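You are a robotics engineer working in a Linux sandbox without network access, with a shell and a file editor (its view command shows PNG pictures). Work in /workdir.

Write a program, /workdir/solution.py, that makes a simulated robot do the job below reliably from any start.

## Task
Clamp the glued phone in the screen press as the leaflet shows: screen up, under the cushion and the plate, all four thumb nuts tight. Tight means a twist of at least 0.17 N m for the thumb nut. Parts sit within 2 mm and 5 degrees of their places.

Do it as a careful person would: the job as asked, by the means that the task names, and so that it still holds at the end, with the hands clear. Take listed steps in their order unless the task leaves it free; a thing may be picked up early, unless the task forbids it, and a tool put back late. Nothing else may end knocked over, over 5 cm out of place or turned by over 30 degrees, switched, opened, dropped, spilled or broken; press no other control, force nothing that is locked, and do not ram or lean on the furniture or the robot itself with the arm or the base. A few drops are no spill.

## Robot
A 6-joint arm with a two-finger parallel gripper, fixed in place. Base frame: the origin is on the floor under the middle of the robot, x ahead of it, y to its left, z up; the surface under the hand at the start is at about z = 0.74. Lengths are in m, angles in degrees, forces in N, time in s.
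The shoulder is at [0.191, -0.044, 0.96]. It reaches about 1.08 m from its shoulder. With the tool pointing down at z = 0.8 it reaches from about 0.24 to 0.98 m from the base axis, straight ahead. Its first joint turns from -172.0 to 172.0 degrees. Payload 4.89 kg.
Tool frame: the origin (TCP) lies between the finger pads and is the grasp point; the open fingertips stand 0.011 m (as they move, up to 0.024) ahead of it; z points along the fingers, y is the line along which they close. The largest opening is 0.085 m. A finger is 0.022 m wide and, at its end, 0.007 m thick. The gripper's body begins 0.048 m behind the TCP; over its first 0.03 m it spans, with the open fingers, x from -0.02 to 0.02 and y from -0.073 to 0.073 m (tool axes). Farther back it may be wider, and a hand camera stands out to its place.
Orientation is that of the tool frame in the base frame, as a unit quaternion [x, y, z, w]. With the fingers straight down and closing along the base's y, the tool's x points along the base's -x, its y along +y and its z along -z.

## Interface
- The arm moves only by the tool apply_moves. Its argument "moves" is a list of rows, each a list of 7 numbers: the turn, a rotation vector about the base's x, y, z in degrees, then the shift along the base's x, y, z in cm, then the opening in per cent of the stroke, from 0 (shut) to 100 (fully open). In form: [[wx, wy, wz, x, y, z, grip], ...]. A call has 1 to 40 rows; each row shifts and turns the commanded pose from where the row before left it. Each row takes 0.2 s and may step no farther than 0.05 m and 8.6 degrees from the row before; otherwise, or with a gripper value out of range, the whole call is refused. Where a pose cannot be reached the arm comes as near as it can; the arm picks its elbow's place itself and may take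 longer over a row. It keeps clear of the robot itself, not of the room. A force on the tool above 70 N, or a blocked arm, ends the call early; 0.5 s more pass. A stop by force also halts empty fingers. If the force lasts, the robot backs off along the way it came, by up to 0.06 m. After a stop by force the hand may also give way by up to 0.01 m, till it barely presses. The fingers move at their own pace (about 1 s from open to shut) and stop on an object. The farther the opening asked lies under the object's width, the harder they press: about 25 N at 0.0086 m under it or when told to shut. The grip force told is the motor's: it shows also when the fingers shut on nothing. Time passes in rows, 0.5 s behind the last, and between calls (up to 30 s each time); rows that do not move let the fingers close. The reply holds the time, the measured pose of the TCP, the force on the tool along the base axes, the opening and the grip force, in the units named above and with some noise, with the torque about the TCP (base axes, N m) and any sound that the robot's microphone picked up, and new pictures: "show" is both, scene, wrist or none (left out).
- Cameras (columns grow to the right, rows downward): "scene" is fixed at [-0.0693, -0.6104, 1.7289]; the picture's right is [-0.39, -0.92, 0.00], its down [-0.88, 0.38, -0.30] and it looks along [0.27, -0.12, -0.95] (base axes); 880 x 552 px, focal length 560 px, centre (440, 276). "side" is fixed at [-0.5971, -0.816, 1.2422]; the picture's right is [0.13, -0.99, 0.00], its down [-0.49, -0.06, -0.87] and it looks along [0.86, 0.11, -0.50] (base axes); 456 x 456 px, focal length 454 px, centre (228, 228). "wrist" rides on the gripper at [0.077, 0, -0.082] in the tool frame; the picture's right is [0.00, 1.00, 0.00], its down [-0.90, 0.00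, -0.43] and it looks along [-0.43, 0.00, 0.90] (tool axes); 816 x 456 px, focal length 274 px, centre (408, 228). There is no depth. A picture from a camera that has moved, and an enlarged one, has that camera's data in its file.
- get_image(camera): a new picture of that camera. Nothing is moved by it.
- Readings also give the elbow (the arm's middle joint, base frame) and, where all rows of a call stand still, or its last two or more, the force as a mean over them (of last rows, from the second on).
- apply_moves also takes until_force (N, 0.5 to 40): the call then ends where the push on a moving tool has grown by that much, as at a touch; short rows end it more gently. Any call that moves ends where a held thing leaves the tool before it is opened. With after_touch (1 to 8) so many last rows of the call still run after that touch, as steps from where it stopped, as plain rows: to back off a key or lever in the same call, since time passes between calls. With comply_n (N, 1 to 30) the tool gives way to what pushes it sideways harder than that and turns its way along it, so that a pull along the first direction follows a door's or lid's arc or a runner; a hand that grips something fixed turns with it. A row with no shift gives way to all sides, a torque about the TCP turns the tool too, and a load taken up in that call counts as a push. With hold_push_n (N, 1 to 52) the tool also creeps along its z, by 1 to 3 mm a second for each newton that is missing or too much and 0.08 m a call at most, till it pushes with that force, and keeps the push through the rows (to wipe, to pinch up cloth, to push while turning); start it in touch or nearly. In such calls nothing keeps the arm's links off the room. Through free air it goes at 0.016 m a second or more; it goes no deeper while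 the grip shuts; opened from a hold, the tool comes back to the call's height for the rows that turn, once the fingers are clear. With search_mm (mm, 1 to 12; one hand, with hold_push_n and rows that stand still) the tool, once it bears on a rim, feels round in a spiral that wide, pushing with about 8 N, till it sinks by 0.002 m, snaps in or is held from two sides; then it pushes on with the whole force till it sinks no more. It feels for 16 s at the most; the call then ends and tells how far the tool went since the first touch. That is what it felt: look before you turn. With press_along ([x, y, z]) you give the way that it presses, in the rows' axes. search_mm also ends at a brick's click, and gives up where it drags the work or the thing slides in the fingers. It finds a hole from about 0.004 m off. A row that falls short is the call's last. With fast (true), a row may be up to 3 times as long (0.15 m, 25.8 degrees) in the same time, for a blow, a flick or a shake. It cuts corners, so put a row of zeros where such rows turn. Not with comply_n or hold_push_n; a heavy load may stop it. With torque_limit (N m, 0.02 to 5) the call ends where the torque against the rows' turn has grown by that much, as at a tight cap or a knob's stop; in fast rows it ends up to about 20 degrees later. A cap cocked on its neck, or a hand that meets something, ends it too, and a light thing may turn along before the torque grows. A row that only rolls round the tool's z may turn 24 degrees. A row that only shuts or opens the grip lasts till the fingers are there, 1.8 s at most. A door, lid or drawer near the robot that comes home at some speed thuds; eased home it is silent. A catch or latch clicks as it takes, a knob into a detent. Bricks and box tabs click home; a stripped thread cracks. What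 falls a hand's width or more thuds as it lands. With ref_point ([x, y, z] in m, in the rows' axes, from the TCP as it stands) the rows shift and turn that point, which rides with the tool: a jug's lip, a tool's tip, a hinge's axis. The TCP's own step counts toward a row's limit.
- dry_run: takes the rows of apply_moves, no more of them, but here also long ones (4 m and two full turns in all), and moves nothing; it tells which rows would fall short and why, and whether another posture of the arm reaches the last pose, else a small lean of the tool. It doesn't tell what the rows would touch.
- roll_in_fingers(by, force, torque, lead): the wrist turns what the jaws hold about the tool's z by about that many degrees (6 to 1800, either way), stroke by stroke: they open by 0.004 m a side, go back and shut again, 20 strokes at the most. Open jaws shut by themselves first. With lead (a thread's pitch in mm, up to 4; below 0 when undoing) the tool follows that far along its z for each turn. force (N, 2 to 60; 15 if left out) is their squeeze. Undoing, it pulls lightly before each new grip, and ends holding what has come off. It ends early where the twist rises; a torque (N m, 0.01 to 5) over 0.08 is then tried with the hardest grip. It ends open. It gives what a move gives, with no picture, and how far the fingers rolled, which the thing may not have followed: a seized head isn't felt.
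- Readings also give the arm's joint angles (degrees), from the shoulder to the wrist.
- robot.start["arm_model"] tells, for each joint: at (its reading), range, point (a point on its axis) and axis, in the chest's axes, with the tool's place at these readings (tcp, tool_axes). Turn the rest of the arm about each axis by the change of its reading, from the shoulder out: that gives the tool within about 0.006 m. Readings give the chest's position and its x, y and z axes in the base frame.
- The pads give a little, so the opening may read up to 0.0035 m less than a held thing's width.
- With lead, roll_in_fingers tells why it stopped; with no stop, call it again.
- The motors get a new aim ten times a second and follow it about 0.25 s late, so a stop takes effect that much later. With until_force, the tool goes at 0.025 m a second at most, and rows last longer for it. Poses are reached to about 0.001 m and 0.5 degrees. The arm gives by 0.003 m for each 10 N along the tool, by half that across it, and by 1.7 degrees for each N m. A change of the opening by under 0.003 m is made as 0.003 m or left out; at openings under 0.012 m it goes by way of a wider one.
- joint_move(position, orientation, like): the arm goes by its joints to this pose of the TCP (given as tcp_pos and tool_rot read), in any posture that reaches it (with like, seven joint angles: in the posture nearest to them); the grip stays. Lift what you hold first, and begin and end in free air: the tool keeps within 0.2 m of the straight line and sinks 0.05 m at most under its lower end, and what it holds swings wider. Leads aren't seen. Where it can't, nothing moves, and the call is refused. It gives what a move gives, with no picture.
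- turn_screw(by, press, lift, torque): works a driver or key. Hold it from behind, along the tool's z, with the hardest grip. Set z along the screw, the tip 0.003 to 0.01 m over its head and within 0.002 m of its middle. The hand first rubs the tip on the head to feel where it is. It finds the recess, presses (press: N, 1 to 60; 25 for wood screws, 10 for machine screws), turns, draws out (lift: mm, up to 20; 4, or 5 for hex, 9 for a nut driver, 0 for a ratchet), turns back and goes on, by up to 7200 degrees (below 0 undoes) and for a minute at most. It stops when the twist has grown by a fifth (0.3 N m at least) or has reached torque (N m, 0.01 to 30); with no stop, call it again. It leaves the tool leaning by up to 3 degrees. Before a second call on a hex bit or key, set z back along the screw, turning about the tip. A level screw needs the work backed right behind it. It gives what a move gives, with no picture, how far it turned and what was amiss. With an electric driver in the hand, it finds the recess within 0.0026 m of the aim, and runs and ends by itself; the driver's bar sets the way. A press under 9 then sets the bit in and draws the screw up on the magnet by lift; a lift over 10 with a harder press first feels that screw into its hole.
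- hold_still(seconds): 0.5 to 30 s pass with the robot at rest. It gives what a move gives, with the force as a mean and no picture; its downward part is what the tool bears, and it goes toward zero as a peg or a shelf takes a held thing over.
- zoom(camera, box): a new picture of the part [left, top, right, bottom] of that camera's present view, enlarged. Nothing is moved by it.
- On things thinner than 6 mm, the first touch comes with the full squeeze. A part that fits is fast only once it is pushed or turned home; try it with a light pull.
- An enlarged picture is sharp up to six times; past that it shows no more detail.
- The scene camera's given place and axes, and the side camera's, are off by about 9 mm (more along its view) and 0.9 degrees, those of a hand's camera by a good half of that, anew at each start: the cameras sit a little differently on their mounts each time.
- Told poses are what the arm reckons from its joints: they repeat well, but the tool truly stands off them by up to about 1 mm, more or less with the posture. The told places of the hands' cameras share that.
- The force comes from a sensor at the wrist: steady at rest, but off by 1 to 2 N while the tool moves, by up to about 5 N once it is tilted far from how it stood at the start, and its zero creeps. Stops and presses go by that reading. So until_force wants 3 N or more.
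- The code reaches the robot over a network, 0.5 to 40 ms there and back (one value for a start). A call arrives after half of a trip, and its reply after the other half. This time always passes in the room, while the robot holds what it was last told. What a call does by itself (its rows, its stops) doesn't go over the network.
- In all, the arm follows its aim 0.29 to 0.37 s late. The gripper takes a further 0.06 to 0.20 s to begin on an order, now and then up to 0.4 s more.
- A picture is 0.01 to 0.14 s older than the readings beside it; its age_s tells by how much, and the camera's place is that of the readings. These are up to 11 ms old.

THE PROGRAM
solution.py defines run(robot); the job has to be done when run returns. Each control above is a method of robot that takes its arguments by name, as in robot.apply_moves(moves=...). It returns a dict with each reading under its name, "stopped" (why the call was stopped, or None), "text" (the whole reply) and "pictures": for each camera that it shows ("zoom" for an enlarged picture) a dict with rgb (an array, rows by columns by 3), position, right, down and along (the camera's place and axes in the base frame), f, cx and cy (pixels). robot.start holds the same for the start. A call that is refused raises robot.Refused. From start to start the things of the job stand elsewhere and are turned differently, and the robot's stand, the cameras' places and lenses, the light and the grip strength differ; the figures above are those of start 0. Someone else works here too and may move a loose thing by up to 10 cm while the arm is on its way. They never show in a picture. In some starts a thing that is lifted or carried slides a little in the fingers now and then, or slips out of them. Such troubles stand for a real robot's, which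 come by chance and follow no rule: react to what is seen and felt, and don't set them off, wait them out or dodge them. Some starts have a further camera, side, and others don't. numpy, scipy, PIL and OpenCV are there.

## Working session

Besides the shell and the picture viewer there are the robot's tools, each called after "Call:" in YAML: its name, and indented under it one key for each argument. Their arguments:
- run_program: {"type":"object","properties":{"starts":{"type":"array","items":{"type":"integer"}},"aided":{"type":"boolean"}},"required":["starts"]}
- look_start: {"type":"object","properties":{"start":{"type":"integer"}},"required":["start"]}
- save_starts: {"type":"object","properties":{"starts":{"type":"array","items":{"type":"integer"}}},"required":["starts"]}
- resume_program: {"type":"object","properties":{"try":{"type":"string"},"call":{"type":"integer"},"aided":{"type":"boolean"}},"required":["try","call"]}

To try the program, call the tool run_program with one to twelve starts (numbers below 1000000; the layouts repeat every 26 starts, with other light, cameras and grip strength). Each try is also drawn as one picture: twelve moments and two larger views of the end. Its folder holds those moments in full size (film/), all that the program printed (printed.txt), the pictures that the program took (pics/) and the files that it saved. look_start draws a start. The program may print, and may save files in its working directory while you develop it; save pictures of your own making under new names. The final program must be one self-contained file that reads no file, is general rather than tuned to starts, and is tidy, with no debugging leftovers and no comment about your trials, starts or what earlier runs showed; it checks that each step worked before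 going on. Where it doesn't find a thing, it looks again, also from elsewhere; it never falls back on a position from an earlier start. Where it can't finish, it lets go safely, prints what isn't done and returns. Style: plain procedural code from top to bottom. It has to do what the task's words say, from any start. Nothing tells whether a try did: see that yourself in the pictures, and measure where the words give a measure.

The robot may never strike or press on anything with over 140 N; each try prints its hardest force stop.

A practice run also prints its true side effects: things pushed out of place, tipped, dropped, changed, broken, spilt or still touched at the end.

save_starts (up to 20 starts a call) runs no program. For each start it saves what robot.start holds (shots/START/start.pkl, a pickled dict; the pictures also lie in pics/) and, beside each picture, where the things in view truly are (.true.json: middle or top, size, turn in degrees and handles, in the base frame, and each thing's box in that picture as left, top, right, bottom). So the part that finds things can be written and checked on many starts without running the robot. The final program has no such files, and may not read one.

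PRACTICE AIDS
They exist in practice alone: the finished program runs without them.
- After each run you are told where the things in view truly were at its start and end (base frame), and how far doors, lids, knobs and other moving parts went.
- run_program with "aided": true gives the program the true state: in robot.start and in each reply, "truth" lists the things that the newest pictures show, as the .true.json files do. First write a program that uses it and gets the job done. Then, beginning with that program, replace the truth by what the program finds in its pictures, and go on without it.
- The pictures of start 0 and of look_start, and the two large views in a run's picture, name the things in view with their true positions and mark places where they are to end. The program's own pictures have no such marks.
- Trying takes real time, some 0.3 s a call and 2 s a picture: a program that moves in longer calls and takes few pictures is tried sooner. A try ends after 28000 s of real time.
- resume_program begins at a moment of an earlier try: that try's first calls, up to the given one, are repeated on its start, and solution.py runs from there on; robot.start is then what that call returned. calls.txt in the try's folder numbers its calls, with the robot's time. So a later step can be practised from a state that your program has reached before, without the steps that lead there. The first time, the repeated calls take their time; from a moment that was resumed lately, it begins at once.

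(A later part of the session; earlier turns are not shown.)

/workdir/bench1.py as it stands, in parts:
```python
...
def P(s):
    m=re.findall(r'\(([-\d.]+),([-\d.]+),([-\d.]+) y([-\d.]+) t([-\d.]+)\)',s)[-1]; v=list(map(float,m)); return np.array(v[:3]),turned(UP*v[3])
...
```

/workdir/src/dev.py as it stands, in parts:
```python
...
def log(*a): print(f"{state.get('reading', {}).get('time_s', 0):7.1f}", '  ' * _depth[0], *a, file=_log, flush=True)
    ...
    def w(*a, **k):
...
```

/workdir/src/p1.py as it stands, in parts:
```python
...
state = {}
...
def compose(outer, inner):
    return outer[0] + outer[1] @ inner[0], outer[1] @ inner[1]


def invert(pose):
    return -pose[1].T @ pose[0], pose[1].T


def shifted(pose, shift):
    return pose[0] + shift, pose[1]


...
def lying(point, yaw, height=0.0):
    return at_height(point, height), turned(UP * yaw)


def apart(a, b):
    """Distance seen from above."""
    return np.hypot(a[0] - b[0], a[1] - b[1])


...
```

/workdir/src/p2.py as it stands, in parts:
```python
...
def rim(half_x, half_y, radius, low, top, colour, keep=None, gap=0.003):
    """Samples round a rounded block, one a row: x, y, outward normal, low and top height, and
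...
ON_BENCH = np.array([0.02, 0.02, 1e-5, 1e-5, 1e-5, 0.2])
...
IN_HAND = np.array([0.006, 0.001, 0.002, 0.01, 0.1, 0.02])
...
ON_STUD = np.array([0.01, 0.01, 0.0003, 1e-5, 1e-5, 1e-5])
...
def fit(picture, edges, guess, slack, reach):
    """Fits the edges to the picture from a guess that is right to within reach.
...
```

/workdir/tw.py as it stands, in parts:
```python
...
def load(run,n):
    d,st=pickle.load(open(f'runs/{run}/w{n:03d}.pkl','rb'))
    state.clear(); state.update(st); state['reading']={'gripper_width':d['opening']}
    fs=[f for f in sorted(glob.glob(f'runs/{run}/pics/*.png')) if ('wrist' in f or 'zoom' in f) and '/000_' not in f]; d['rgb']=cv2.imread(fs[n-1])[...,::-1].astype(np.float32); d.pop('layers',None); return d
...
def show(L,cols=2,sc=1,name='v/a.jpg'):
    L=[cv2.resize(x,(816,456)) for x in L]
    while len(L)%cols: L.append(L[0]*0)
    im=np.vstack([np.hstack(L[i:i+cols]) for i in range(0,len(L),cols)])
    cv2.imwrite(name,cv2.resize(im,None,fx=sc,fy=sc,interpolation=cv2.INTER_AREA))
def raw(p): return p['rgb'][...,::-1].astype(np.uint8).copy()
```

```bash
cd /workdir && cat src/dev.py mk.sh ed.py tw.py mkres.py xlib.py bench1.py t13.py; ls runs; nproc
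```

```text
# ---- dev instrumentation
import functools, pickle, time as _time
_log = open('log.txt', 'w'); _depth = [0]; _n = [0]
def log(*a): print(f"{state.get('reading', {}).get('time_s', 0):7.1f}", '  ' * _depth[0], *a, file=_log, flush=True)
def _f(x):
    if isinstance(x, tuple) and len(x) == 2 and isinstance(x[1], np.ndarray) and x[1].shape == (3, 3):
        t = min(tilt_of(x), 180 - tilt_of(x))
        return f"({x[0][0]:.4f},{x[0][1]:.4f},{x[0][2]:.4f} y{yaw_of(x):.1f} t{t:.1f})"
    if isinstance(x, (tuple, list)): return '[' + ' '.join(map(_f, x[:6])) + ']'
    if isinstance(x, dict): return 'pic' + str(x.get('n', ''))
    if isinstance(x, np.ndarray): return str(np.round(x, 4).tolist()) if x.size < 10 else f'<{len(x)}>'
    if isinstance(x, (float, np.floating)): return f'{x:.4g}'
    return getattr(x, '__name__', str(x))
def _trace(name, enter=True):
    fn = globals()[name]
    @functools.wraps(fn)
    def w(*a, **k):
        if enter: log(name, *map(_f, a))
        _depth[0] += 1
        try: r = fn(*a, **k)
        except Exception as e:
            log('!!', name, repr(e)[:200]); raise
        finally: _depth[0] -= 1
        if not enter: log(name, *map(_f, a), '->', _f(r))
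        elif r is not None: log('<-', _f(r))
        return r
    globals()[name] = w
_fit, _send, _go, _wp, _sm, _ch = fit, send, go, wrist_picture, solve_mount, check_held
def wrist_picture(points=None):
    p = _wp(points); _n[0] += 1; p['n'] = _n[0]
    cv2.imwrite(f'w{_n[0]:03d}.jpg', p['rgb'][..., ::-1].astype(np.uint8), [cv2.IMWRITE_JPEG_QUALITY, 97])
    pickle.dump(({k: v for k, v in p.items() if k != 'rgb'}, {k: v for k, v in state.items() if k not in ('robot', 'reading', 'clutter')}), open(f'w{_n[0]:03d}.pkl', 'wb'))
    return p
def fit(picture, edges, guess, slack, reach):
    pose, share = _fit(picture, edges, guess, slack, reach)
    d = compose(invert(guess), pose)
    log(f"fit w{picture.get('n')} e{len(edges)} s{slack[2]:g} share {share:.2f} d", np.round(d[0] * 1e3, 1), np.round(Rotation.from_matrix(d[1]).as_rotvec(degrees=True), 1), _f(pose))
    return pose, share
def send(rows, **o):
    r = _send(rows, **o); q = state['reading']
    if o or r: log('send', len(rows), o, _f(tool_pose()), 'F', q['contact_force'], 'w', q['gripper_width'], (r or '')[:70])
    return r
def go(end):
    t = state['reading']['time_s']; c = state.get('calls', 0); _go(end); h = tool_pose()
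    log('go', _f(end), 'miss', np.round((h[0] - end[0]) * 1e3, 1), round(float(np.linalg.norm(rotation_between(h[1], end[1]))), 2), f"{state['reading']['time_s'] - t:.1f}s j7 {joints()[6]:.0f} cl {clearance(end):.3f}")
def solve_mount(v):
    _sm(v); log('mount', np.round(state['mount_error'] * 1e3, 2), 'bench', round(state['bench'], 5), _f(state['base']))
def check_held(p):
    _ch(p); log('held', _f(state['held'][1]), 'w', state['reading']['gripper_width'])
for _name in 'survey calibrate swing_to find pick put_down drag_nearer ready_press place is_seated put_in start_nut run_down reach_nut put_nut_on twist snug turn_further make_safe look_at_press lower_onto'.split(): _trace(_name)
for _name in 'sightings best_slide'.split(): _trace(_name, False)
_run = run
def run(robot):
    t = _time.time(); _run(robot); print(f"sim {state['reading']['time_s']:.0f}s real {_time.time() - t:.0f}s pics {_n[0]}")
#!/bin/sh
cd /workdir
cat src/p1.py src/p2.py src/p3.py src/p4.py > solution.py
[ "$1" = dev ] && cat src/dev.py >> solution.py
[ -n "$2" ] && cat "$2" >> solution.py
python3 -m py_compile solution.py && wc -l solution.py
def sub(f,a,b,n=1):
    s=open(f).read(); assert s.count(a)>=1,(f,a)
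    if n==1: assert s.count(a)==1,(f,a,s.count(a))
    open(f,'w').write(s.replace(a,b))
def swap(f,name,new):
    import re
    s=open(f).read(); m=re.search(r'^def '+name+r'\(.*?(?=^\S|\Z)',s,re.S|re.M) if False else None
    i=s.index('def '+name+'('); assert i==0 or s[i-1]=='\n'
    j=s.find('\n\n\n',i); j=len(s.rstrip('\n')) if j<0 else j
    open(f,'w').write(s[:i]+new.strip('\n')+s[j:])
P1,P2,P3,P4=[f'src/p{i}.py' for i in (1,2,3,4)]
import pickle,json,sys,time,glob
exec(''.join(open(f'src/p{i}.py').read() for i in (1,2,3,4)))
def load(run,n):
    d,st=pickle.load(open(f'runs/{run}/w{n:03d}.pkl','rb'))
    state.clear(); state.update(st); state['reading']={'gripper_width':d['opening']}
    fs=[f for f in sorted(glob.glob(f'runs/{run}/pics/*.png')) if ('wrist' in f or 'zoom' in f) and '/000_' not in f]; d['rgb']=cv2.imread(fs[n-1])[...,::-1].astype(np.float32); d.pop('layers',None); return d
def overlay(pic,edges,pose,reach=.001,im=None):
    if im is None: im=pic['rgb'][...,::-1].astype(np.uint8).copy()
    sm,px,ac,fo=mark_edges(pic,edges,pose,reach)
    ex=project(pic,pose[0]+sm@pose[1].T)[0]
    for e,p,f in zip(ex,px,fo):
        cv2.circle(im,tuple(((e-.5)*16).astype(int)),20,(0,255,0) if f else (0,0,255),-1,cv2.LINE_AA,4)
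    return im
def show(L,cols=2,sc=1,name='v/a.jpg'):
    L=[cv2.resize(x,(816,456)) for x in L]
    while len(L)%cols: L.append(L[0]*0)
    im=np.vstack([np.hstack(L[i:i+cols]) for i in range(0,len(L),cols)])
    cv2.imwrite(name,cv2.resize(im,None,fx=sc,fy=sc,interpolation=cv2.INTER_AREA))
def raw(p): return p['rgb'][...,::-1].astype(np.uint8).copy()
# usage: mkres.py RUN WN body.py  -> builds solution.py that restores the state of picture WN and runs body(robot)
import sys,pickle,base64,subprocess
run,n,body=sys.argv[1],int(sys.argv[2]),sys.argv[3]
d,st=pickle.load(open(f'runs/{run}/w{n:03d}.pkl','rb'))
b=base64.b64encode(pickle.dumps(st)).decode()
open('ov.py','w').write(f'''
import base64
def restore(robot):
    state.clear(); state.update(pickle.loads(base64.b64decode("{b}")))
    state.setdefault("rolls", [0.0] * 4); state.update(robot=robot, reading=robot.start, clutter=np.zeros((281, 281), np.float32))
    state["opening"] = robot.start["gripper_width"]
'''+open(body).read()+'''
def run(robot):
    restore(robot); body(robot)
''')
subprocess.run(['./mk.sh','dev','ov.py'])
def yaws(tag=''):
    t = state['robot'].get_image(camera='wrist').get('truth')
    items = t if isinstance(t, list) else t.get('things', t)
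    out = ['   .'] * 4; extra = ''
    for it in items:
        if 'nut' in it['name']:
            for i in range(4):
                if state['studs'][i] is not None and apart(it['centre'], state['studs'][i]) < .02: out[i] = f"{it['yaw']:4.0f}"
        if 'base' in it['name']: extra += f" base {it['centre'][:2]} {it['yaw']}"
    log('YAW', tag, *out, extra)
def rd(tag=''):
    q = state['reading']
    log(f"{tag} j7 {joints()[6]:.1f} p {q['tcp_pos']} T {q['torque']} F {q['contact_force']} mF {q.get('mean force')} w {q['gripper_width']} g {q['gripper_force']}")
def sample(n, tag=''):
    A = []
    for k in range(n):
        send(STILL[:1] * 2); q = state['reading']; A.append(q['torque'] + q['contact_force'])
    A = np.array(A); log(tag, 'mean', np.round(A.mean(0), 2), 'sd', np.round(A.std(0), 2), 'g', q['gripper_force'], 'w', q['gripper_width'])
def spin(angle, step, **o):
    n = max(1, int(round(abs(angle) / step))); ax = tool_pose()[1][:, 2]
    return send([np.r_[angle / n * ax, 0, 0, 0]] * n, **o)
def regrip(i, roll=None):
    set_opening(0.031)
    if roll is not None: send(roll_rows(roll - joints()[6]))
    set_opening(0.0)
def nut_truth(i):
    t = state['robot'].get_image(camera='wrist').get('truth')
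    items = t if isinstance(t, list) else t.get('things', t)
    ys = [None] * 4
    for it in items:
        if 'nut' in it['name']:
            for k in range(4):
                if apart(it['centre'], state['studs'][k]) < .02: ys[k] = it['yaw']
    return ys
def at_nut(i, tips, roll):
    set_opening(0.036); send(roll_rows(roll - joints()[6]))
    go(over_stud(i, SEAT['nut'] + tips - 0.0035, roll))
# replay calibration + slab/phone fits
exec(open('/workdir/tw.py').read())
import re
def P(s):
    m=re.findall(r'\(([-\d.]+),([-\d.]+),([-\d.]+) y([-\d.]+) t([-\d.]+)\)',s)[-1]; v=list(map(float,m)); return np.array(v[:3]),turned(UP*v[3])
def calib(run):
    L=open(f'runs/{run}/log.txt').read().split('\n')
    i=[k for k,l in enumerate(L) if ' mount ' in l]
    ns=[int(re.search(r'fit w(\d+)',l)[1]) for l in L[:i[0] if i else 19] if 'e250 s0.02' in l][-4:]
    views=[];shares=[]
    for n in ns:
        p=load(run,n); best=max((fit(p,EDGES['base'],nudged(state['base'],np.r_[x,y,0,0,0,0]),ANYWHERE,.008) for x in (0,-.008,.008) for y in (0,-.008,.008)),key=lambda r:r[1])
        views.append((p,mark_edges(p,EDGES['base'],best[0],.001))); shares.append(round(float(best[1]),2))
    if i: state['bench']=float(re.search(r'bench (\S+)',L[i[-1]])[1])
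    old=L[i[-1]].split('mount')[1] if i else ''
    solve_mount(views); err=state['mount_error'].copy(); base=state['base']
    res=[np.round(1e3*np.median(np.abs(edge_misfit(dict(p,pose=nudged(compose(p['tool'],state['mount']),err)),base,m))),2) for p,m in views]
    print(run,shares,np.round(err*1e3,2),np.round(base[0],4),round(yaw_of(base),2),np.array(res)); 
    if V: print('      old',old)
    return L,err,base
def reload(run,n,err):
    p=load(run,n); p['pose']=nudged(compose(p['tool'],state['mount']),err); return p
V=1
if __name__=='__main__':
  for run in sys.argv[1:]:
    L,err,base=calib(run); out=[]
    for k,l in enumerate(L):
        m=re.search(r'fit w(\d+) e(\d+) s0.002',l)
        if m and len(out)<5:
            p=reload(run,int(m[1]),err); kind,g=state['held']; state['reading']['gripper_width']=p['opening']; check_held(p); h=state['held'][1]
            s=f"{kind[:2]} {np.round(h[0]*1e3,1)} y{yaw_of(h):.1f}"
            if kind!='nut':
                p['held']=kind,compose(p['tool'],h); b,sh=fit(p,edges_of('base'),state['base'],ON_BENCH,.005); s+=f" B{sh:.2f} {np.round((b[0]-base[0])[:2]*1e3,1)}"
            out.append(s)
    print('      ',' | '.join(out),flush=True)
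exec(open('tw.py').read())
ims=[]
for run,n in (('010_start4',36),('010_start8',56)):
    p=load(run,n); ims.append(raw(p)); ims.append(cv2.cvtColor((255*colour_layers(p)['brass']).astype(np.uint8),cv2.COLOR_GRAY2BGR))
show(ims)
003_start0
004_start6
005_start6
006_start1
006_start21
007_start6
008_start1
008_start6
009_start0
009_start1
010_start0
010_start1
010_start10
010_start11
010_start12
010_start15
010_start18
010_start2
010_start21
010_start24
010_start4
010_start8
011_start4
012_start4
013_start4
014_start4
015_start4
016_start4
2
```

View /workdir/start0/pics/000_scene.png

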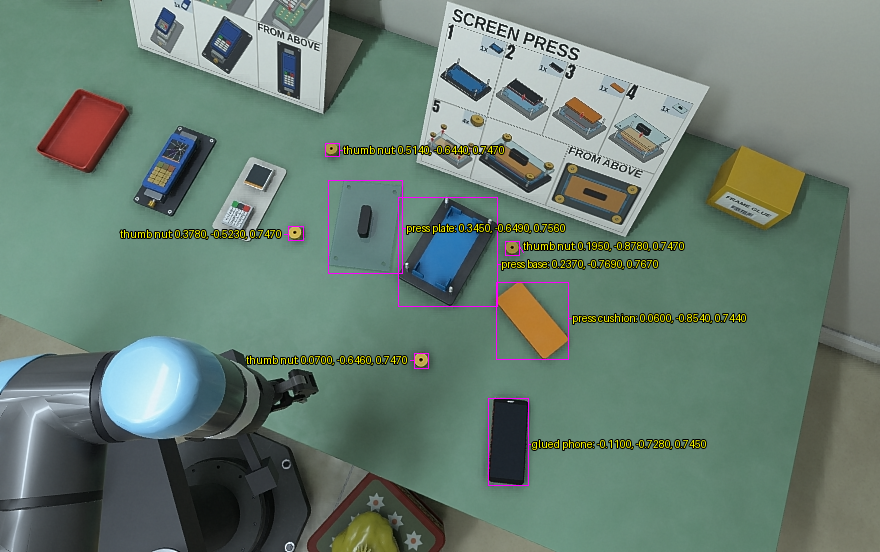

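```bash
cd /workdir && python3 t13.py && grep -n "w36\|w35\|w37" runs/010_start4/log.txt | head; grep -n "w55\|w56\|w57" runs/010_start8/log.txt | head; grep -c "sightings pic[0-9]* nut .* -> \[\]" runs/010_*/log.txt; grep -n "sightings pic[0-9][0-9]* .* -> \[\]" runs/010_*/log.txt | head -30
```

```text
255:  476.6      fit w35 e208 s1e-05 share 0.81 d [ 0.2  0.  -0. ] [ 0.  -0.  -0.1] (0.6830,0.0578,0.7406 y37.7 t0.0)
264:  481.1      fit w37 e72 s1e-05 share 0.20 d [ 0.3 -1.3  0. ] [-0.   0.  -8.4] (0.6847,0.1180,0.7406 y-8.4 t0.0)
265:  481.1      fit w37 e72 s0.02 share 1.00 d [25.2 21.9 43.8] [-0.1  0.3 -0. ] (0.7129,0.1360,0.7844 y-8.4 t0.3)
266:  481.1      fit w37 e72 s1e-05 share 0.20 d [0.5 2.1 0. ] [ 0.   0.  -8.8] (0.7589,0.0214,0.7406 y-8.8 t0.0)
267:  481.1      fit w37 e72 s0.02 share 1.00 d [ 0.8 44.7 43.5] [-0.6  0.7  0. ] (0.7666,0.0655,0.7841 y-8.8 t0.9)
377:  622.0      fit w55 e208 s1e-05 share 0.81 d [0.5 0.  0. ] [ 0. -0.  0.] (0.3440,-0.7384,0.7407 y121.3 t0.0)
389:  626.9    fit w57 e208 s1e-05 share 0.76 d [-0.  -0.3  0. ] [ 0. -0. -0.] (0.3443,-0.7383,0.7407 y121.3 t0.0)
runs/010_start0/log.txt:0
runs/010_start1/log.txt:0
runs/010_start10/log.txt:0
runs/010_start11/log.txt:0
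runs/010_start12/log.txt:0
runs/010_start15/log.txt:0
runs/010_start18/log.txt:0
runs/010_start2/log.txt:1
runs/010_start21/log.txt:0
runs/010_start24/log.txt:0
runs/010_start4/log.txt:1
runs/010_start8/log.txt:2
runs/010_start2/log.txt:223:  342.9      sightings pic32 nut [0.7458, -0.5838, 0.74] 0.14 -> []
runs/010_start21/log.txt:286:  494.8      sightings pic43 base [0.6038, -0.6192, 0.7399] 0.14 -> []
runs/010_start4/log.txt:260:  478.7      sightings pic36 nut [0.885, 0.1158, 0.74] 0.14 -> []
runs/010_start8/log.txt:27:   63.0      sightings pic5 base [0.0693, -0.8796, 0.9402] 0.29 -> []
runs/010_start8/log.txt:383:  624.2      sightings pic56 nut [0.2011, -0.7784, 0.7407] 0.14 -> []
```

View /workdir/v/a.jpg

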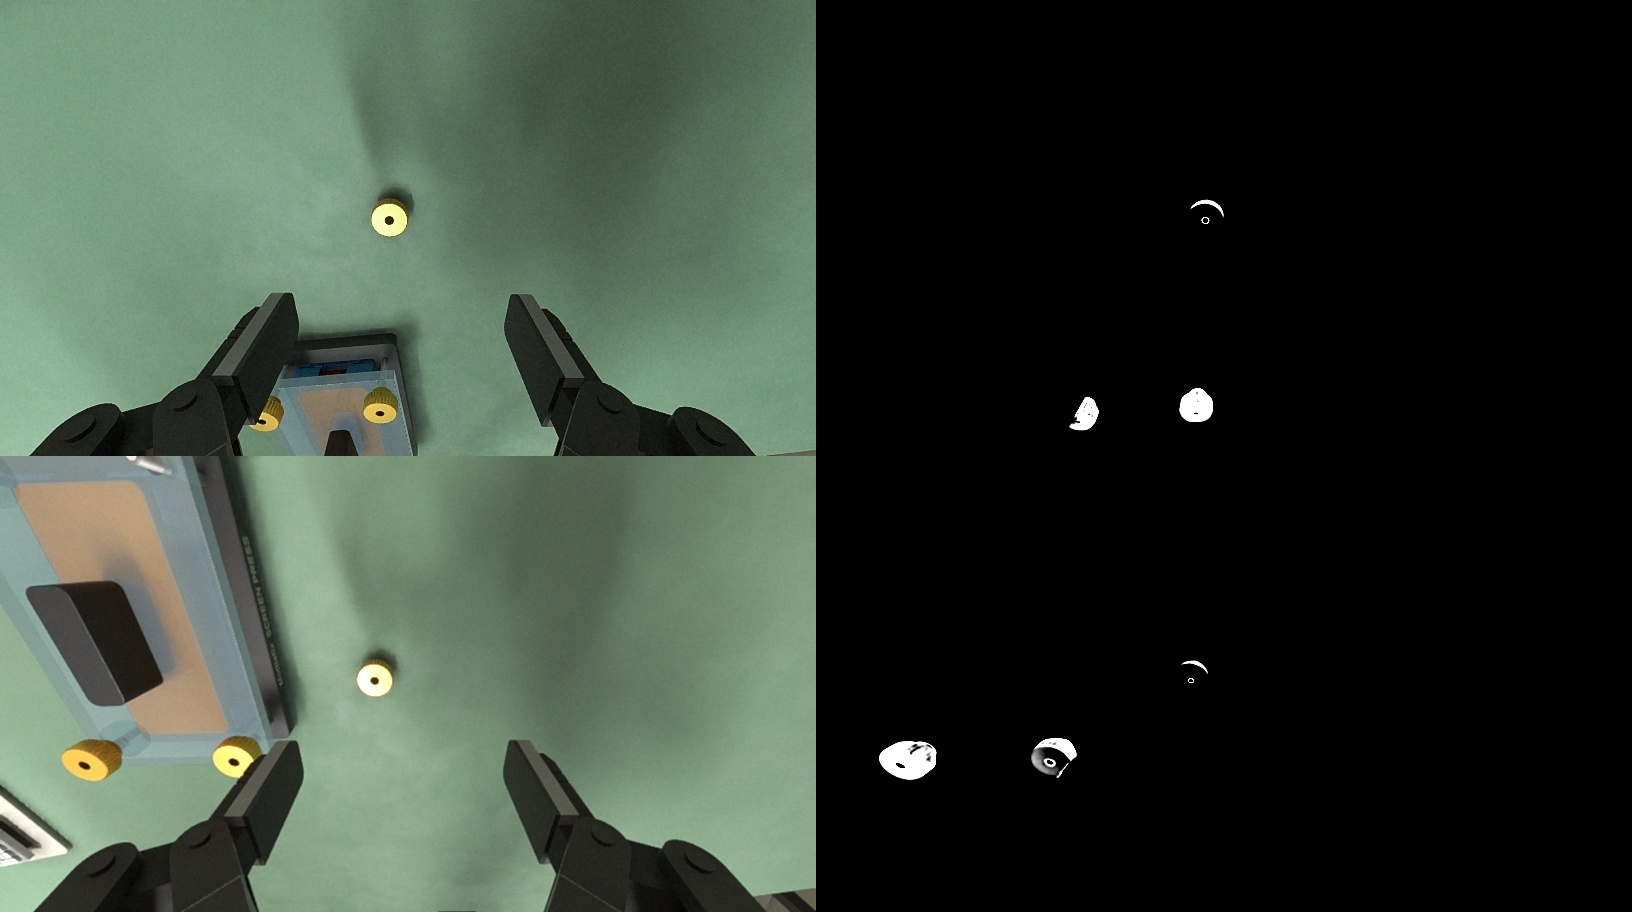

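```bash
cd /workdir && cat > t14.py <<'E'
exec(open('tw.py').read())
def rel(p):
    level = np.log(cv2.GaussianBlur(p["rgb"], (0, 0), 1.0) + 12)
    red, blue, light = level[..., 0] - level[..., 1], level[..., 2] - level[..., 1], level[..., 1]
    bench = (red + blue < -0.2) & (red < -0.05) & (blue < -0.06) & (blue > -0.4) & (light > np.log(50))
    return [part - np.median(part[bench]) for part in (red, blue, light)], np.median(p['rgb'][bench],0)
for run,n,pts in (('010_start4',36,[(380,218),(398,225),(372,410)]),('010_start8',56,[(365,224),(383,230),(225,305),(75,305),(20,360)]),('010_start2',32,[])):
    p=load(run,n); R,b=rel(p); print(run,b)
    for x,y in pts: print('  ',p['rgb'][y,x],[round(float(r[y,x]),2) for r in R])
p=load('010_start2',32); q=load('010_start21',43)
show([raw(p),raw(q)])
E
python3 t14.py
```

```text
010_start4 [112. 144. 118.]
   [244. 254. 184.] [0.19, -0.11, 0.53]
   [244. 252. 158.] [0.2, -0.24, 0.53]
   [228. 194.  88.] [0.37, -0.54, 0.28]
010_start8 [120. 148. 120.]
   [254. 255. 248.] [0.18, 0.16, 0.51]
   [255. 255. 203.] [0.18, -0.02, 0.51]
   [254. 252. 133.] [0.19, -0.41, 0.5]
   [255. 209.  88.] [0.37, -0.6, 0.32]
   [252. 249. 235.] [0.19, 0.13, 0.49]
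010_start2 [ 93. 109.  82.]
```

View /workdir/v/a.jpg

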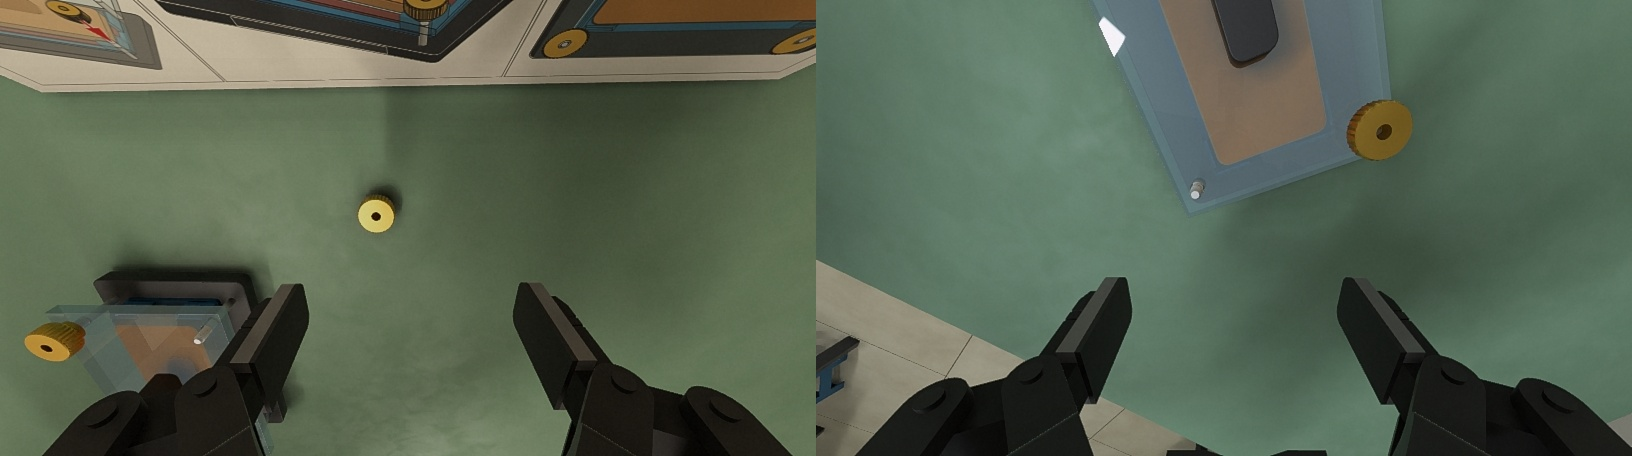

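```bash
cd /workdir && cat > t15.py <<'E'
exec(open('bench1.py').read().split("V=1")[0])
def nutedges(w):
    return np.vstack([rim(0.00315, 0.00315, 0.00315, 0.015, 0.015, tuple(-np.array(w)), gap=0.0008), rim(0.01183, 0.01183, 0.01183, np.nan, 0.0147, w, gap=0.0015)])
W=[(0.7,0,-0.7,0,0,0),(0.85,0,-0.55,0,0,0),(0.9,0,-0.4,0,0,0)]
items=[]
for run in sorted(glob.glob('runs/010_*')):
    run=run[5:]
    for l in open(f'runs/{run}/log.txt'):
        m=re.search(r'fit w(\d+) e72 s(\S+) share (\S+)',l)
        if m and float(m[3])>0.5 and m[2]!='0.02': items.append((run,int(m[1]),m[2],P(l)))
items+= [('010_start4',36,'1e-05',None),('010_start8',56,'1e-05',None),('010_start2',32,'1e-05',None)]
print(len(items))
out=[]
for run,n,s,pose in items:
    if s=='0.0003' and n%3: continue
    p=load(run,n)
    if pose is None:
        px={36:(389.5,220.5),56:(374.5,225.5),32:(376.5,216.5)}[n]; ray=p['pose'][1]@np.r_[(np.array(px)-p['centre'])/p['f'],1]
        pt=p['pose'][0]+ray*(state['bench']+.015-p['pose'][0][2])/ray[2]; pose=lying(pt,0)
    slack={'1e-05':ON_BENCH,'0.0003':ON_STUD}.get(s,IN_HAND)
    g=shifted(pose,np.array([.0015,-.001,0])*(s in('1e-05','0.0003')))
    r=[fit(p,nutedges(w),g,slack,.004) for w in W]
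    out.append([x[1] for x in r]+[1e3*apart(x[0][0],pose[0]) for x in r])
    if min(out[-1][:3])<.85 or max(out[-1][3:])>.3: print(run,n,s,np.round(out[-1],2))
print(np.round(np.mean(out,0),3),len(out))
E
time python3 t15.py
```

```text
249
010_start0 37 0.002 [1.   1.   1.   0.39 0.51 0.56]
010_start0 42 0.002 [1.   1.   1.   0.41 0.51 0.54]
010_start0 51 0.002 [0.96 1.   1.   0.22 0.29 0.33]
010_start0 56 0.002 [1.   1.   1.   0.62 0.76 0.8 ]
010_start1 23 0.002 [0.98 1.   1.   0.2  0.3  0.35]
010_start1 33 0.002 [0.96 1.   1.   0.21 0.29 0.34]
010_start1 38 0.002 [0.98 1.   1.   0.27 0.35 0.41]
010_start15 31 1e-05 [0.98 0.82 0.8  0.25 0.05 0.19]
010_start2 24 0.002 [1.   1.   1.   0.24 0.34 0.39]
010_start2 27 1e-05 [0.8  0.84 0.86 0.06 0.1  0.12]
010_start2 35 0.002 [1.   1.   1.   0.26 0.35 0.39]
010_start2 38 1e-05 [0.82 0.84 0.84 0.08 0.16 0.17]
010_start2 40 0.002 [1.   1.   1.   0.17 0.27 0.31]
010_start21 26 0.002 [0.84 0.88 0.94 0.18 0.58 0.6 ]
010_start21 31 0.002 [0.9  0.96 0.98 0.3  0.36 0.38]
010_start21 40 0.002 [1.   1.   1.   0.28 0.39 0.43]
010_start4 33 0.002 [1.   1.   1.   0.22 0.28 0.31]
010_start8 39 1e-05 [0.8  0.82 0.82 0.02 0.09 0.11]
010_start8 41 1e-05 [0.72 0.78 0.8  0.13 0.14 0.18]
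010_start8 43 0.002 [1.   1.   1.   0.2  0.34 0.4 ]
010_start8 46 1e-05 [0.7  0.74 0.74 0.05 0.01 0.04]
010_start8 48 0.002 [1.   1.   1.   0.14 0.26 0.31]
010_start8 53 0.002 [0.98 1.   1.   0.7  0.88 0.97]
010_start8 61 0.002 [1.   1.   1.   0.19 0.31 0.35]
010_start4 36 1e-05 [0.78 0.98 1.   0.52 0.26 0.26]
010_start8 56 1e-05 [0.36 0.68 0.72 0.99 0.3  0.21]
010_start2 32 1e-05 [0.78 0.84 0.88 0.61 0.52 0.53]
[0.95  0.967 0.974 0.112 0.133 0.144] 146
real	0m29.796s
user	0m17.583s
sys	0m0.386s
```

```bash
cd /workdir && cat > t16.py <<'E'
exec(open('bench1.py').read().split("V=1")[0])
def nutedges(w,r):
    return np.vstack([rim(0.00315, 0.00315, 0.00315, 0.015, 0.015, tuple(-np.array(w)), gap=0.0008), rim(r, r, r, np.nan, 0.0147, w, gap=0.0015)])
W=[((0.7,0,-0.7,0,0,0),.01183),((0.88,0,-0.45,0,0,0),.01183),((0.88,0,-0.45,0,0,0),.01178),((0.88,0,-0.45,0,0,0),.01174)]
out=[]
for run in sorted(glob.glob('runs/010_*')):
    run=run[5:]
    for l in open(f'runs/{run}/log.txt'):
        m=re.search(r'fit w(\d+) e72 s0.002 share (\S+)',l)
        if m:
            p=load(run,int(m[1])); g=compose(p['tool'],state['held'][1]); row=[]
            for w in W:
                pose,sh=fit(p,nutedges(*w),g,IN_HAND,.004); row+=list(1e3*compose(invert(g),pose)[0])+[sh]
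            out.append(row); print(run,m[1],np.round(1e3*state['held'][1][0],1),np.round(row,1))
print(np.round(np.median(out,0),2))
E
time python3 t16.py; grep -h -A12 "start_nut" runs/010_start8/log.txt | head -40
```

```text
010_start0 37 [-0.2  0.  28.1] [-0.3  0.6 -1.6  1.  -0.5  0.6 -1.7  1.  -0.3  0.6 -1.5  1.  -0.2  0.6
 -1.3  1. ]
010_start0 42 [-0.2  0.  28.3] [-0.4  0.6 -0.7  1.  -0.6  0.6 -0.9  1.  -0.4  0.6 -0.6  1.  -0.2  0.5
 -0.4  1. ]
010_start0 51 [ 0.8 -0.  28.5] [-0.4  0.6 -0.7  1.  -0.5  0.6 -0.8  1.  -0.3  0.6 -0.5  1.  -0.2  0.5
 -0.4  1. ]
010_start0 56 [-0.1 -0.  27.7] [ 0.   0.6 -1.7  1.  -0.2  0.6 -1.9  1.  -0.   0.6 -1.7  1.   0.1  0.6
 -1.5  1. ]
010_start1 23 [-0.5  0.  28.5] [-0.7  0.3 -0.6  1.  -0.8  0.3 -0.7  1.  -0.7  0.3 -0.5  1.  -0.5  0.3
 -0.3  1. ]
010_start1 28 [-0.   0.  27.3] [-0.7  0.2 -0.7  1.  -0.8  0.2 -0.8  1.  -0.6  0.2 -0.5  1.  -0.4  0.2
 -0.3  1. ]
010_start1 33 [-0.1 -0.  27. ] [-0.6  0.3 -0.5  1.  -0.7  0.2 -0.6  1.  -0.6  0.2 -0.4  1.  -0.4  0.2
 -0.2  1. ]
010_start1 38 [ 0.1  0.  27.7] [-0.8  0.2 -0.9  1.  -0.9  0.2 -1.   1.  -0.7  0.2 -0.7  1.  -0.6  0.2
 -0.5  1. ]
010_start15 28 [ 0.6  0.  27.4] [-0.5  0.8 -0.1  1.  -0.5  0.8 -0.2  1.  -0.3  0.8  0.1  1.  -0.2  0.8
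  0.3  1. ]
010_start15 35 [-0.1  0.  28.4] [-0.8  0.7 -0.1  1.  -1.   0.7 -0.2  1.  -0.8  0.7  0.   1.  -0.7  0.7
  0.2  1. ]
010_start15 40 [-0.6  0.  28.1] [-0.5  0.7 -0.   1.  -0.6  0.7 -0.2  1.  -0.6  0.7 -0.   1.  -0.4  0.7
  0.2  1. ]
010_start15 45 [ 0.5 -0.  27.6] [-0.6  0.7 -0.1  1.  -0.7  0.7 -0.3  1.  -0.6  0.7 -0.   1.  -0.4  0.7
  0.2  1. ]
010_start2 24 [-0.4 -0.  27.6] [-1.  -0.6 -0.5  1.  -1.2 -0.6 -0.6  1.  -1.  -0.6 -0.4  1.  -0.8 -0.6
 -0.2  1. ]
010_start2 29 [-0.3 -0.  28. ] [-0.7 -0.5 -0.6  1.  -0.7 -0.5 -0.6  1.  -0.6 -0.5 -0.5  1.  -0.5 -0.5
 -0.3  1. ]
010_start2 35 [ 0.1  0.  28.1] [-1.  -0.5 -0.6  1.  -1.1 -0.5 -0.7  1.  -1.  -0.5 -0.5  1.  -0.9 -0.5
 -0.3  1. ]
010_start2 40 [ 0.2 -0.  27. ] [-0.6 -0.5 -0.6  1.  -0.7 -0.5 -0.7  1.  -0.5 -0.5 -0.5  1.  -0.4 -0.5
 -0.3  1. ]
010_start21 26 [-0.7  0.  28.7] [-0.7  0.4 -0.3  0.8 -1.1  0.3 -0.7  0.9 -0.8  0.4 -0.3  0.9 -0.7  0.4
 -0.2  0.9]
010_start21 31 [ 0.3  0.  27.8] [-1.2  0.3 -1.1  0.9 -1.3  0.3 -1.   1.  -1.1  0.3 -0.8  1.  -0.9  0.3
 -0.6  1. ]
010_start21 33 [-0.9 -0.3 28.9] [-0.3 -0.  -0.1  0.9 -0.4 -0.  -0.2  1.  -0.3 -0.  -0.   1.  -0.2 -0.
  0.2  1. ]
010_start21 35 [-1.1 -0.3 29. ] [-0.1 -0.  -0.1  0.9 -0.2 -0.  -0.1  0.9 -0.1 -0.   0.1  0.9  0.  -0.
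  0.3  0.9]
010_start21 40 [-0.9  0.  27.3] [-1.2  0.4 -0.8  1.  -1.4  0.4 -0.9  1.  -1.2  0.4 -0.7  1.  -1.1  0.4
 -0.5  1. ]
010_start4 23 [ 0.2 -0.  28.2] [-0.6  0.  -0.7  1.  -0.6  0.  -0.7  1.  -0.4 -0.  -0.5  1.  -0.2 -0.
 -0.2  1. ]
010_start4 28 [ 0.   0.  26.5] [-1.3  0.  -0.6  1.  -1.3  0.  -0.6  1.  -1.1  0.  -0.4  1.  -1.   0.
 -0.2  1. ]
010_start4 33 [ 0.3 -0.  27.1] [-1.5 -0.  -0.8  1.  -1.6 -0.  -0.9  1.  -1.4 -0.  -0.6  1.  -1.2 -0.
 -0.4  1. ]
010_start4 40 [ 0.4  0.  27.7] [-1.   0.  -0.6  1.  -1.   0.  -0.7  1.  -0.8  0.  -0.4  1.  -0.6  0.
 -0.2  1. ]
010_start8 43 [-0.  -0.  28.3] [-0.5 -0.3 -0.6  1.  -0.7 -0.3 -0.8  1.  -0.5 -0.3 -0.5  1.  -0.4 -0.3
 -0.3  1. ]
010_start8 48 [-0.4 -0.  27.7] [ 0.1 -0.3 -0.6  1.  -0.1 -0.3 -0.8  1.   0.1 -0.3 -0.5  1.   0.3 -0.3
 -0.3  1. ]
010_start8 53 [-0.1  0.  26.8] [ 1.1 -0.3 -2.7  1.   1.2 -0.3 -2.6  1.   1.  -0.3 -2.8  1.   1.1 -0.3
 -2.6  1. ]
010_start8 61 [ 0.3 -0.  28.2] [-0.5 -0.3 -0.6  1.  -0.7 -0.3 -0.8  1.  -0.5 -0.3 -0.5  1.  -0.3 -0.3
 -0.3  1. ]
[-0.59  0.22 -0.61  1.   -0.73  0.22 -0.73  1.   -0.55  0.22 -0.48  1.
 -0.4   0.22 -0.28  1.  ]
  332.5    start_nut 0
  334.9      go (0.2857,-0.6310,0.8457 y-103.9 t0.0) miss [-0.3  0.   0.5] 0.37 2.4s j7 -158 cl 0.094
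  334.9      fit w43 e72 s0.002 share 1.00 d [-0.5 -0.3 -0.6] [ 0.1  1.  -0. ] (0.2852,-0.6303,0.8181 y-104.0 t1.4)
  334.9      held (-0.0005,0.0003,0.0288 y0.0 t1.0) w 0.0248
  334.9      fit w44 e20 s1e-05 share 0.75 d [ 0.8 -2.   0. ] [ 0.  -0.   9.9] (0.2696,-0.7009,0.7407 y9.9 t0.0)
  334.9      lower_onto (0.2696,-0.7009,0.7902 y-103.9 t0.0) 0.053
  336.6        go (0.2700,-0.7011,0.8457 y-103.9 t1.0) miss [ 0.5 -0.5 -0.4] 0.07 1.7s j7 -160 cl 0.109
  338.6        send 7 {'until_force': 4.0} (0.2698,-0.7007,0.8270 y-103.9 t1.1) F [0.5, 0.0, 0.1] w 0.0244 
  341.1        send 12 {'until_force': 4.0} (0.2706,-0.7007,0.8188 y-103.9 t1.2) F [0.7, -0.7, 0.6] w 0.0244 stopped in row 10: the force on the tool changed by as much as was ask
  341.1      <- True
  349.7      send 40 {'hold_push_n': 4} (0.2707,-0.7008,0.8178 y-64.0 t1.3) F [3.0, 1.5, 4.7] w 0.0244 
  350.8      send 9 {'until_force': 3.0} (0.2707,-0.7007,0.8178 y-64.1 t1.4) F [0.3, -0.2, 0.4] w 0.0244 stopped in row 3: the force on the tool changed by as much as was aske
  352.0      go (0.2707,-0.7008,0.8178 y-64.0 t1.3) miss [-0.1  0.   0. ] 0.26 1.2s j7 160 cl 0.115
--
  422.6    start_nut 1
  433.3      go (0.4249,-0.7075,0.8457 y-94.2 t0.0) miss [ 0.5  0.3 -0.2] 0.41 10.7s j7 -158 cl 0.127
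  433.3      fit w48 e72 s0.002 share 1.00 d [ 0.1 -0.3 -0.6] [ 0.1  0.9 -0. ] (0.4249,-0.7068,0.8175 y-94.0 t0.7)
  433.3      held (-0.0003,0.0003,0.0283 y0.0 t0.9) w 0.0248
  433.3      fit w49 e20 s1e-05 share 0.80 d [ 0.  -0.1  0. ] [0.  0.  1.5] (0.4199,-0.7775,0.7407 y1.5 t0.0)
  433.3      lower_onto (0.4199,-0.7775,0.7902 y-94.2 t0.0) 0.053
  435.0        go (0.4203,-0.7773,0.8457 y-94.2 t0.9) miss [-0.4 -0.   0.4] 0.31 1.7s j7 -160 cl 0.083
  437.0        send 7 {'until_force': 4.0} (0.4205,-0.7776,0.8260 y-93.9 t0.9) F [0.0, -0.1, -0.1] w 0.0248 
  439.3        send 12 {'until_force': 4.0} (0.4206,-0.7778,0.8211 y-93.9 t0.9) F [-0.1, 0.4, 0.1] w 0.0248 stopped in row 9: the force on the tool changed by as much as was aske
  444.8        send 4 {'hold_push_n': 8, 'search_mm': 4} (0.4205,-0.7767,0.8182 y-93.9 t1.6) F [0.8, -1.5, 1.1] w 0.0248 stopped in row 4: it sank and bears again, or is held from two sides; 
  444.8      <- True
  453.4      send 40 {'hold_push_n': 4} (0.4207,-0.7771,0.8171 y-54.3 t1.9) F [2.8, -2.3, 4.4] w 0.0248 
  454.4      send 9 {'until_force': 3.0} (0.4207,-0.7771,0.8171 y-54.1 t1.8) F [1.1, -0.6, 0.3] w 0.0248 stopped in row 3: the force on the tool changed by as much as was aske
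--
  525.8    start_nut 2
  535.6      go (0.3534,-0.5846,0.8457 y-97.3 t0.0) miss [-0.2  0.8  0.5] 0.47 9.8s j7 -158 cl 0.112
  535.6      fit w53 e72 s0.002 share 0.98 d [ 1.1 -0.3 -2.7] [ 0.  -0.1  0. ] (0.3524,-0.5847,0.8169 y-97.5 t0.4)
  535.6      held (0.0010,0.0003,0.0295 y-0.0 t0.1) w 0.0239
  535.6      fit w54 e20 s1e-05 share 1.00 d [ 0.  -0.6  0. ] [ 0.  -0.   5.6] (0.3444,-0.6546,0.7407 y5.6 t0.0)
  535.6      lower_onto (0.3444,-0.6546,0.7902 y-97.3 t0.0) 0.053
  537.3        go (0.3449,-0.6537,0.8457 y-97.3 t0.1) miss [-0.5  0.3 -1.1] 0.36 1.7s j7 -160 cl 0.126
  539.1        send 6 {'until_force': 4.0} (0.3447,-0.6534,0.8280 y-97.0 t0.3) F [0.0, -0.3, -0.4] w 0.0239 
  541.6        send 13 {'until_force': 4.0} (0.3452,-0.6541,0.8229 y-97.0 t0.3) F [-0.3, 0.1, -0.6] w 0.0239 stopped in row 10: the force on the tool changed by as much as was ask
  548.3        send 4 {'hold_push_n': 8, 'search_mm': 4} (0.3459,-0.6542,0.8206 y-97.5 t0.5) F [-1.3, -0.1, 0.6] w 0.0239 stopped in row 4: it sank and bears again, or is held from two sides; 
  548.3      <- True
  556.9      send 40 {'hold_push_n': 4} (0.3457,-0.6542,0.8194 y-57.6 t0.5) F [-0.1, -0.2, 2.8] w 0.0239 
real	0m5.668s
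user	0m4.866s
sys	0m0.180s
```

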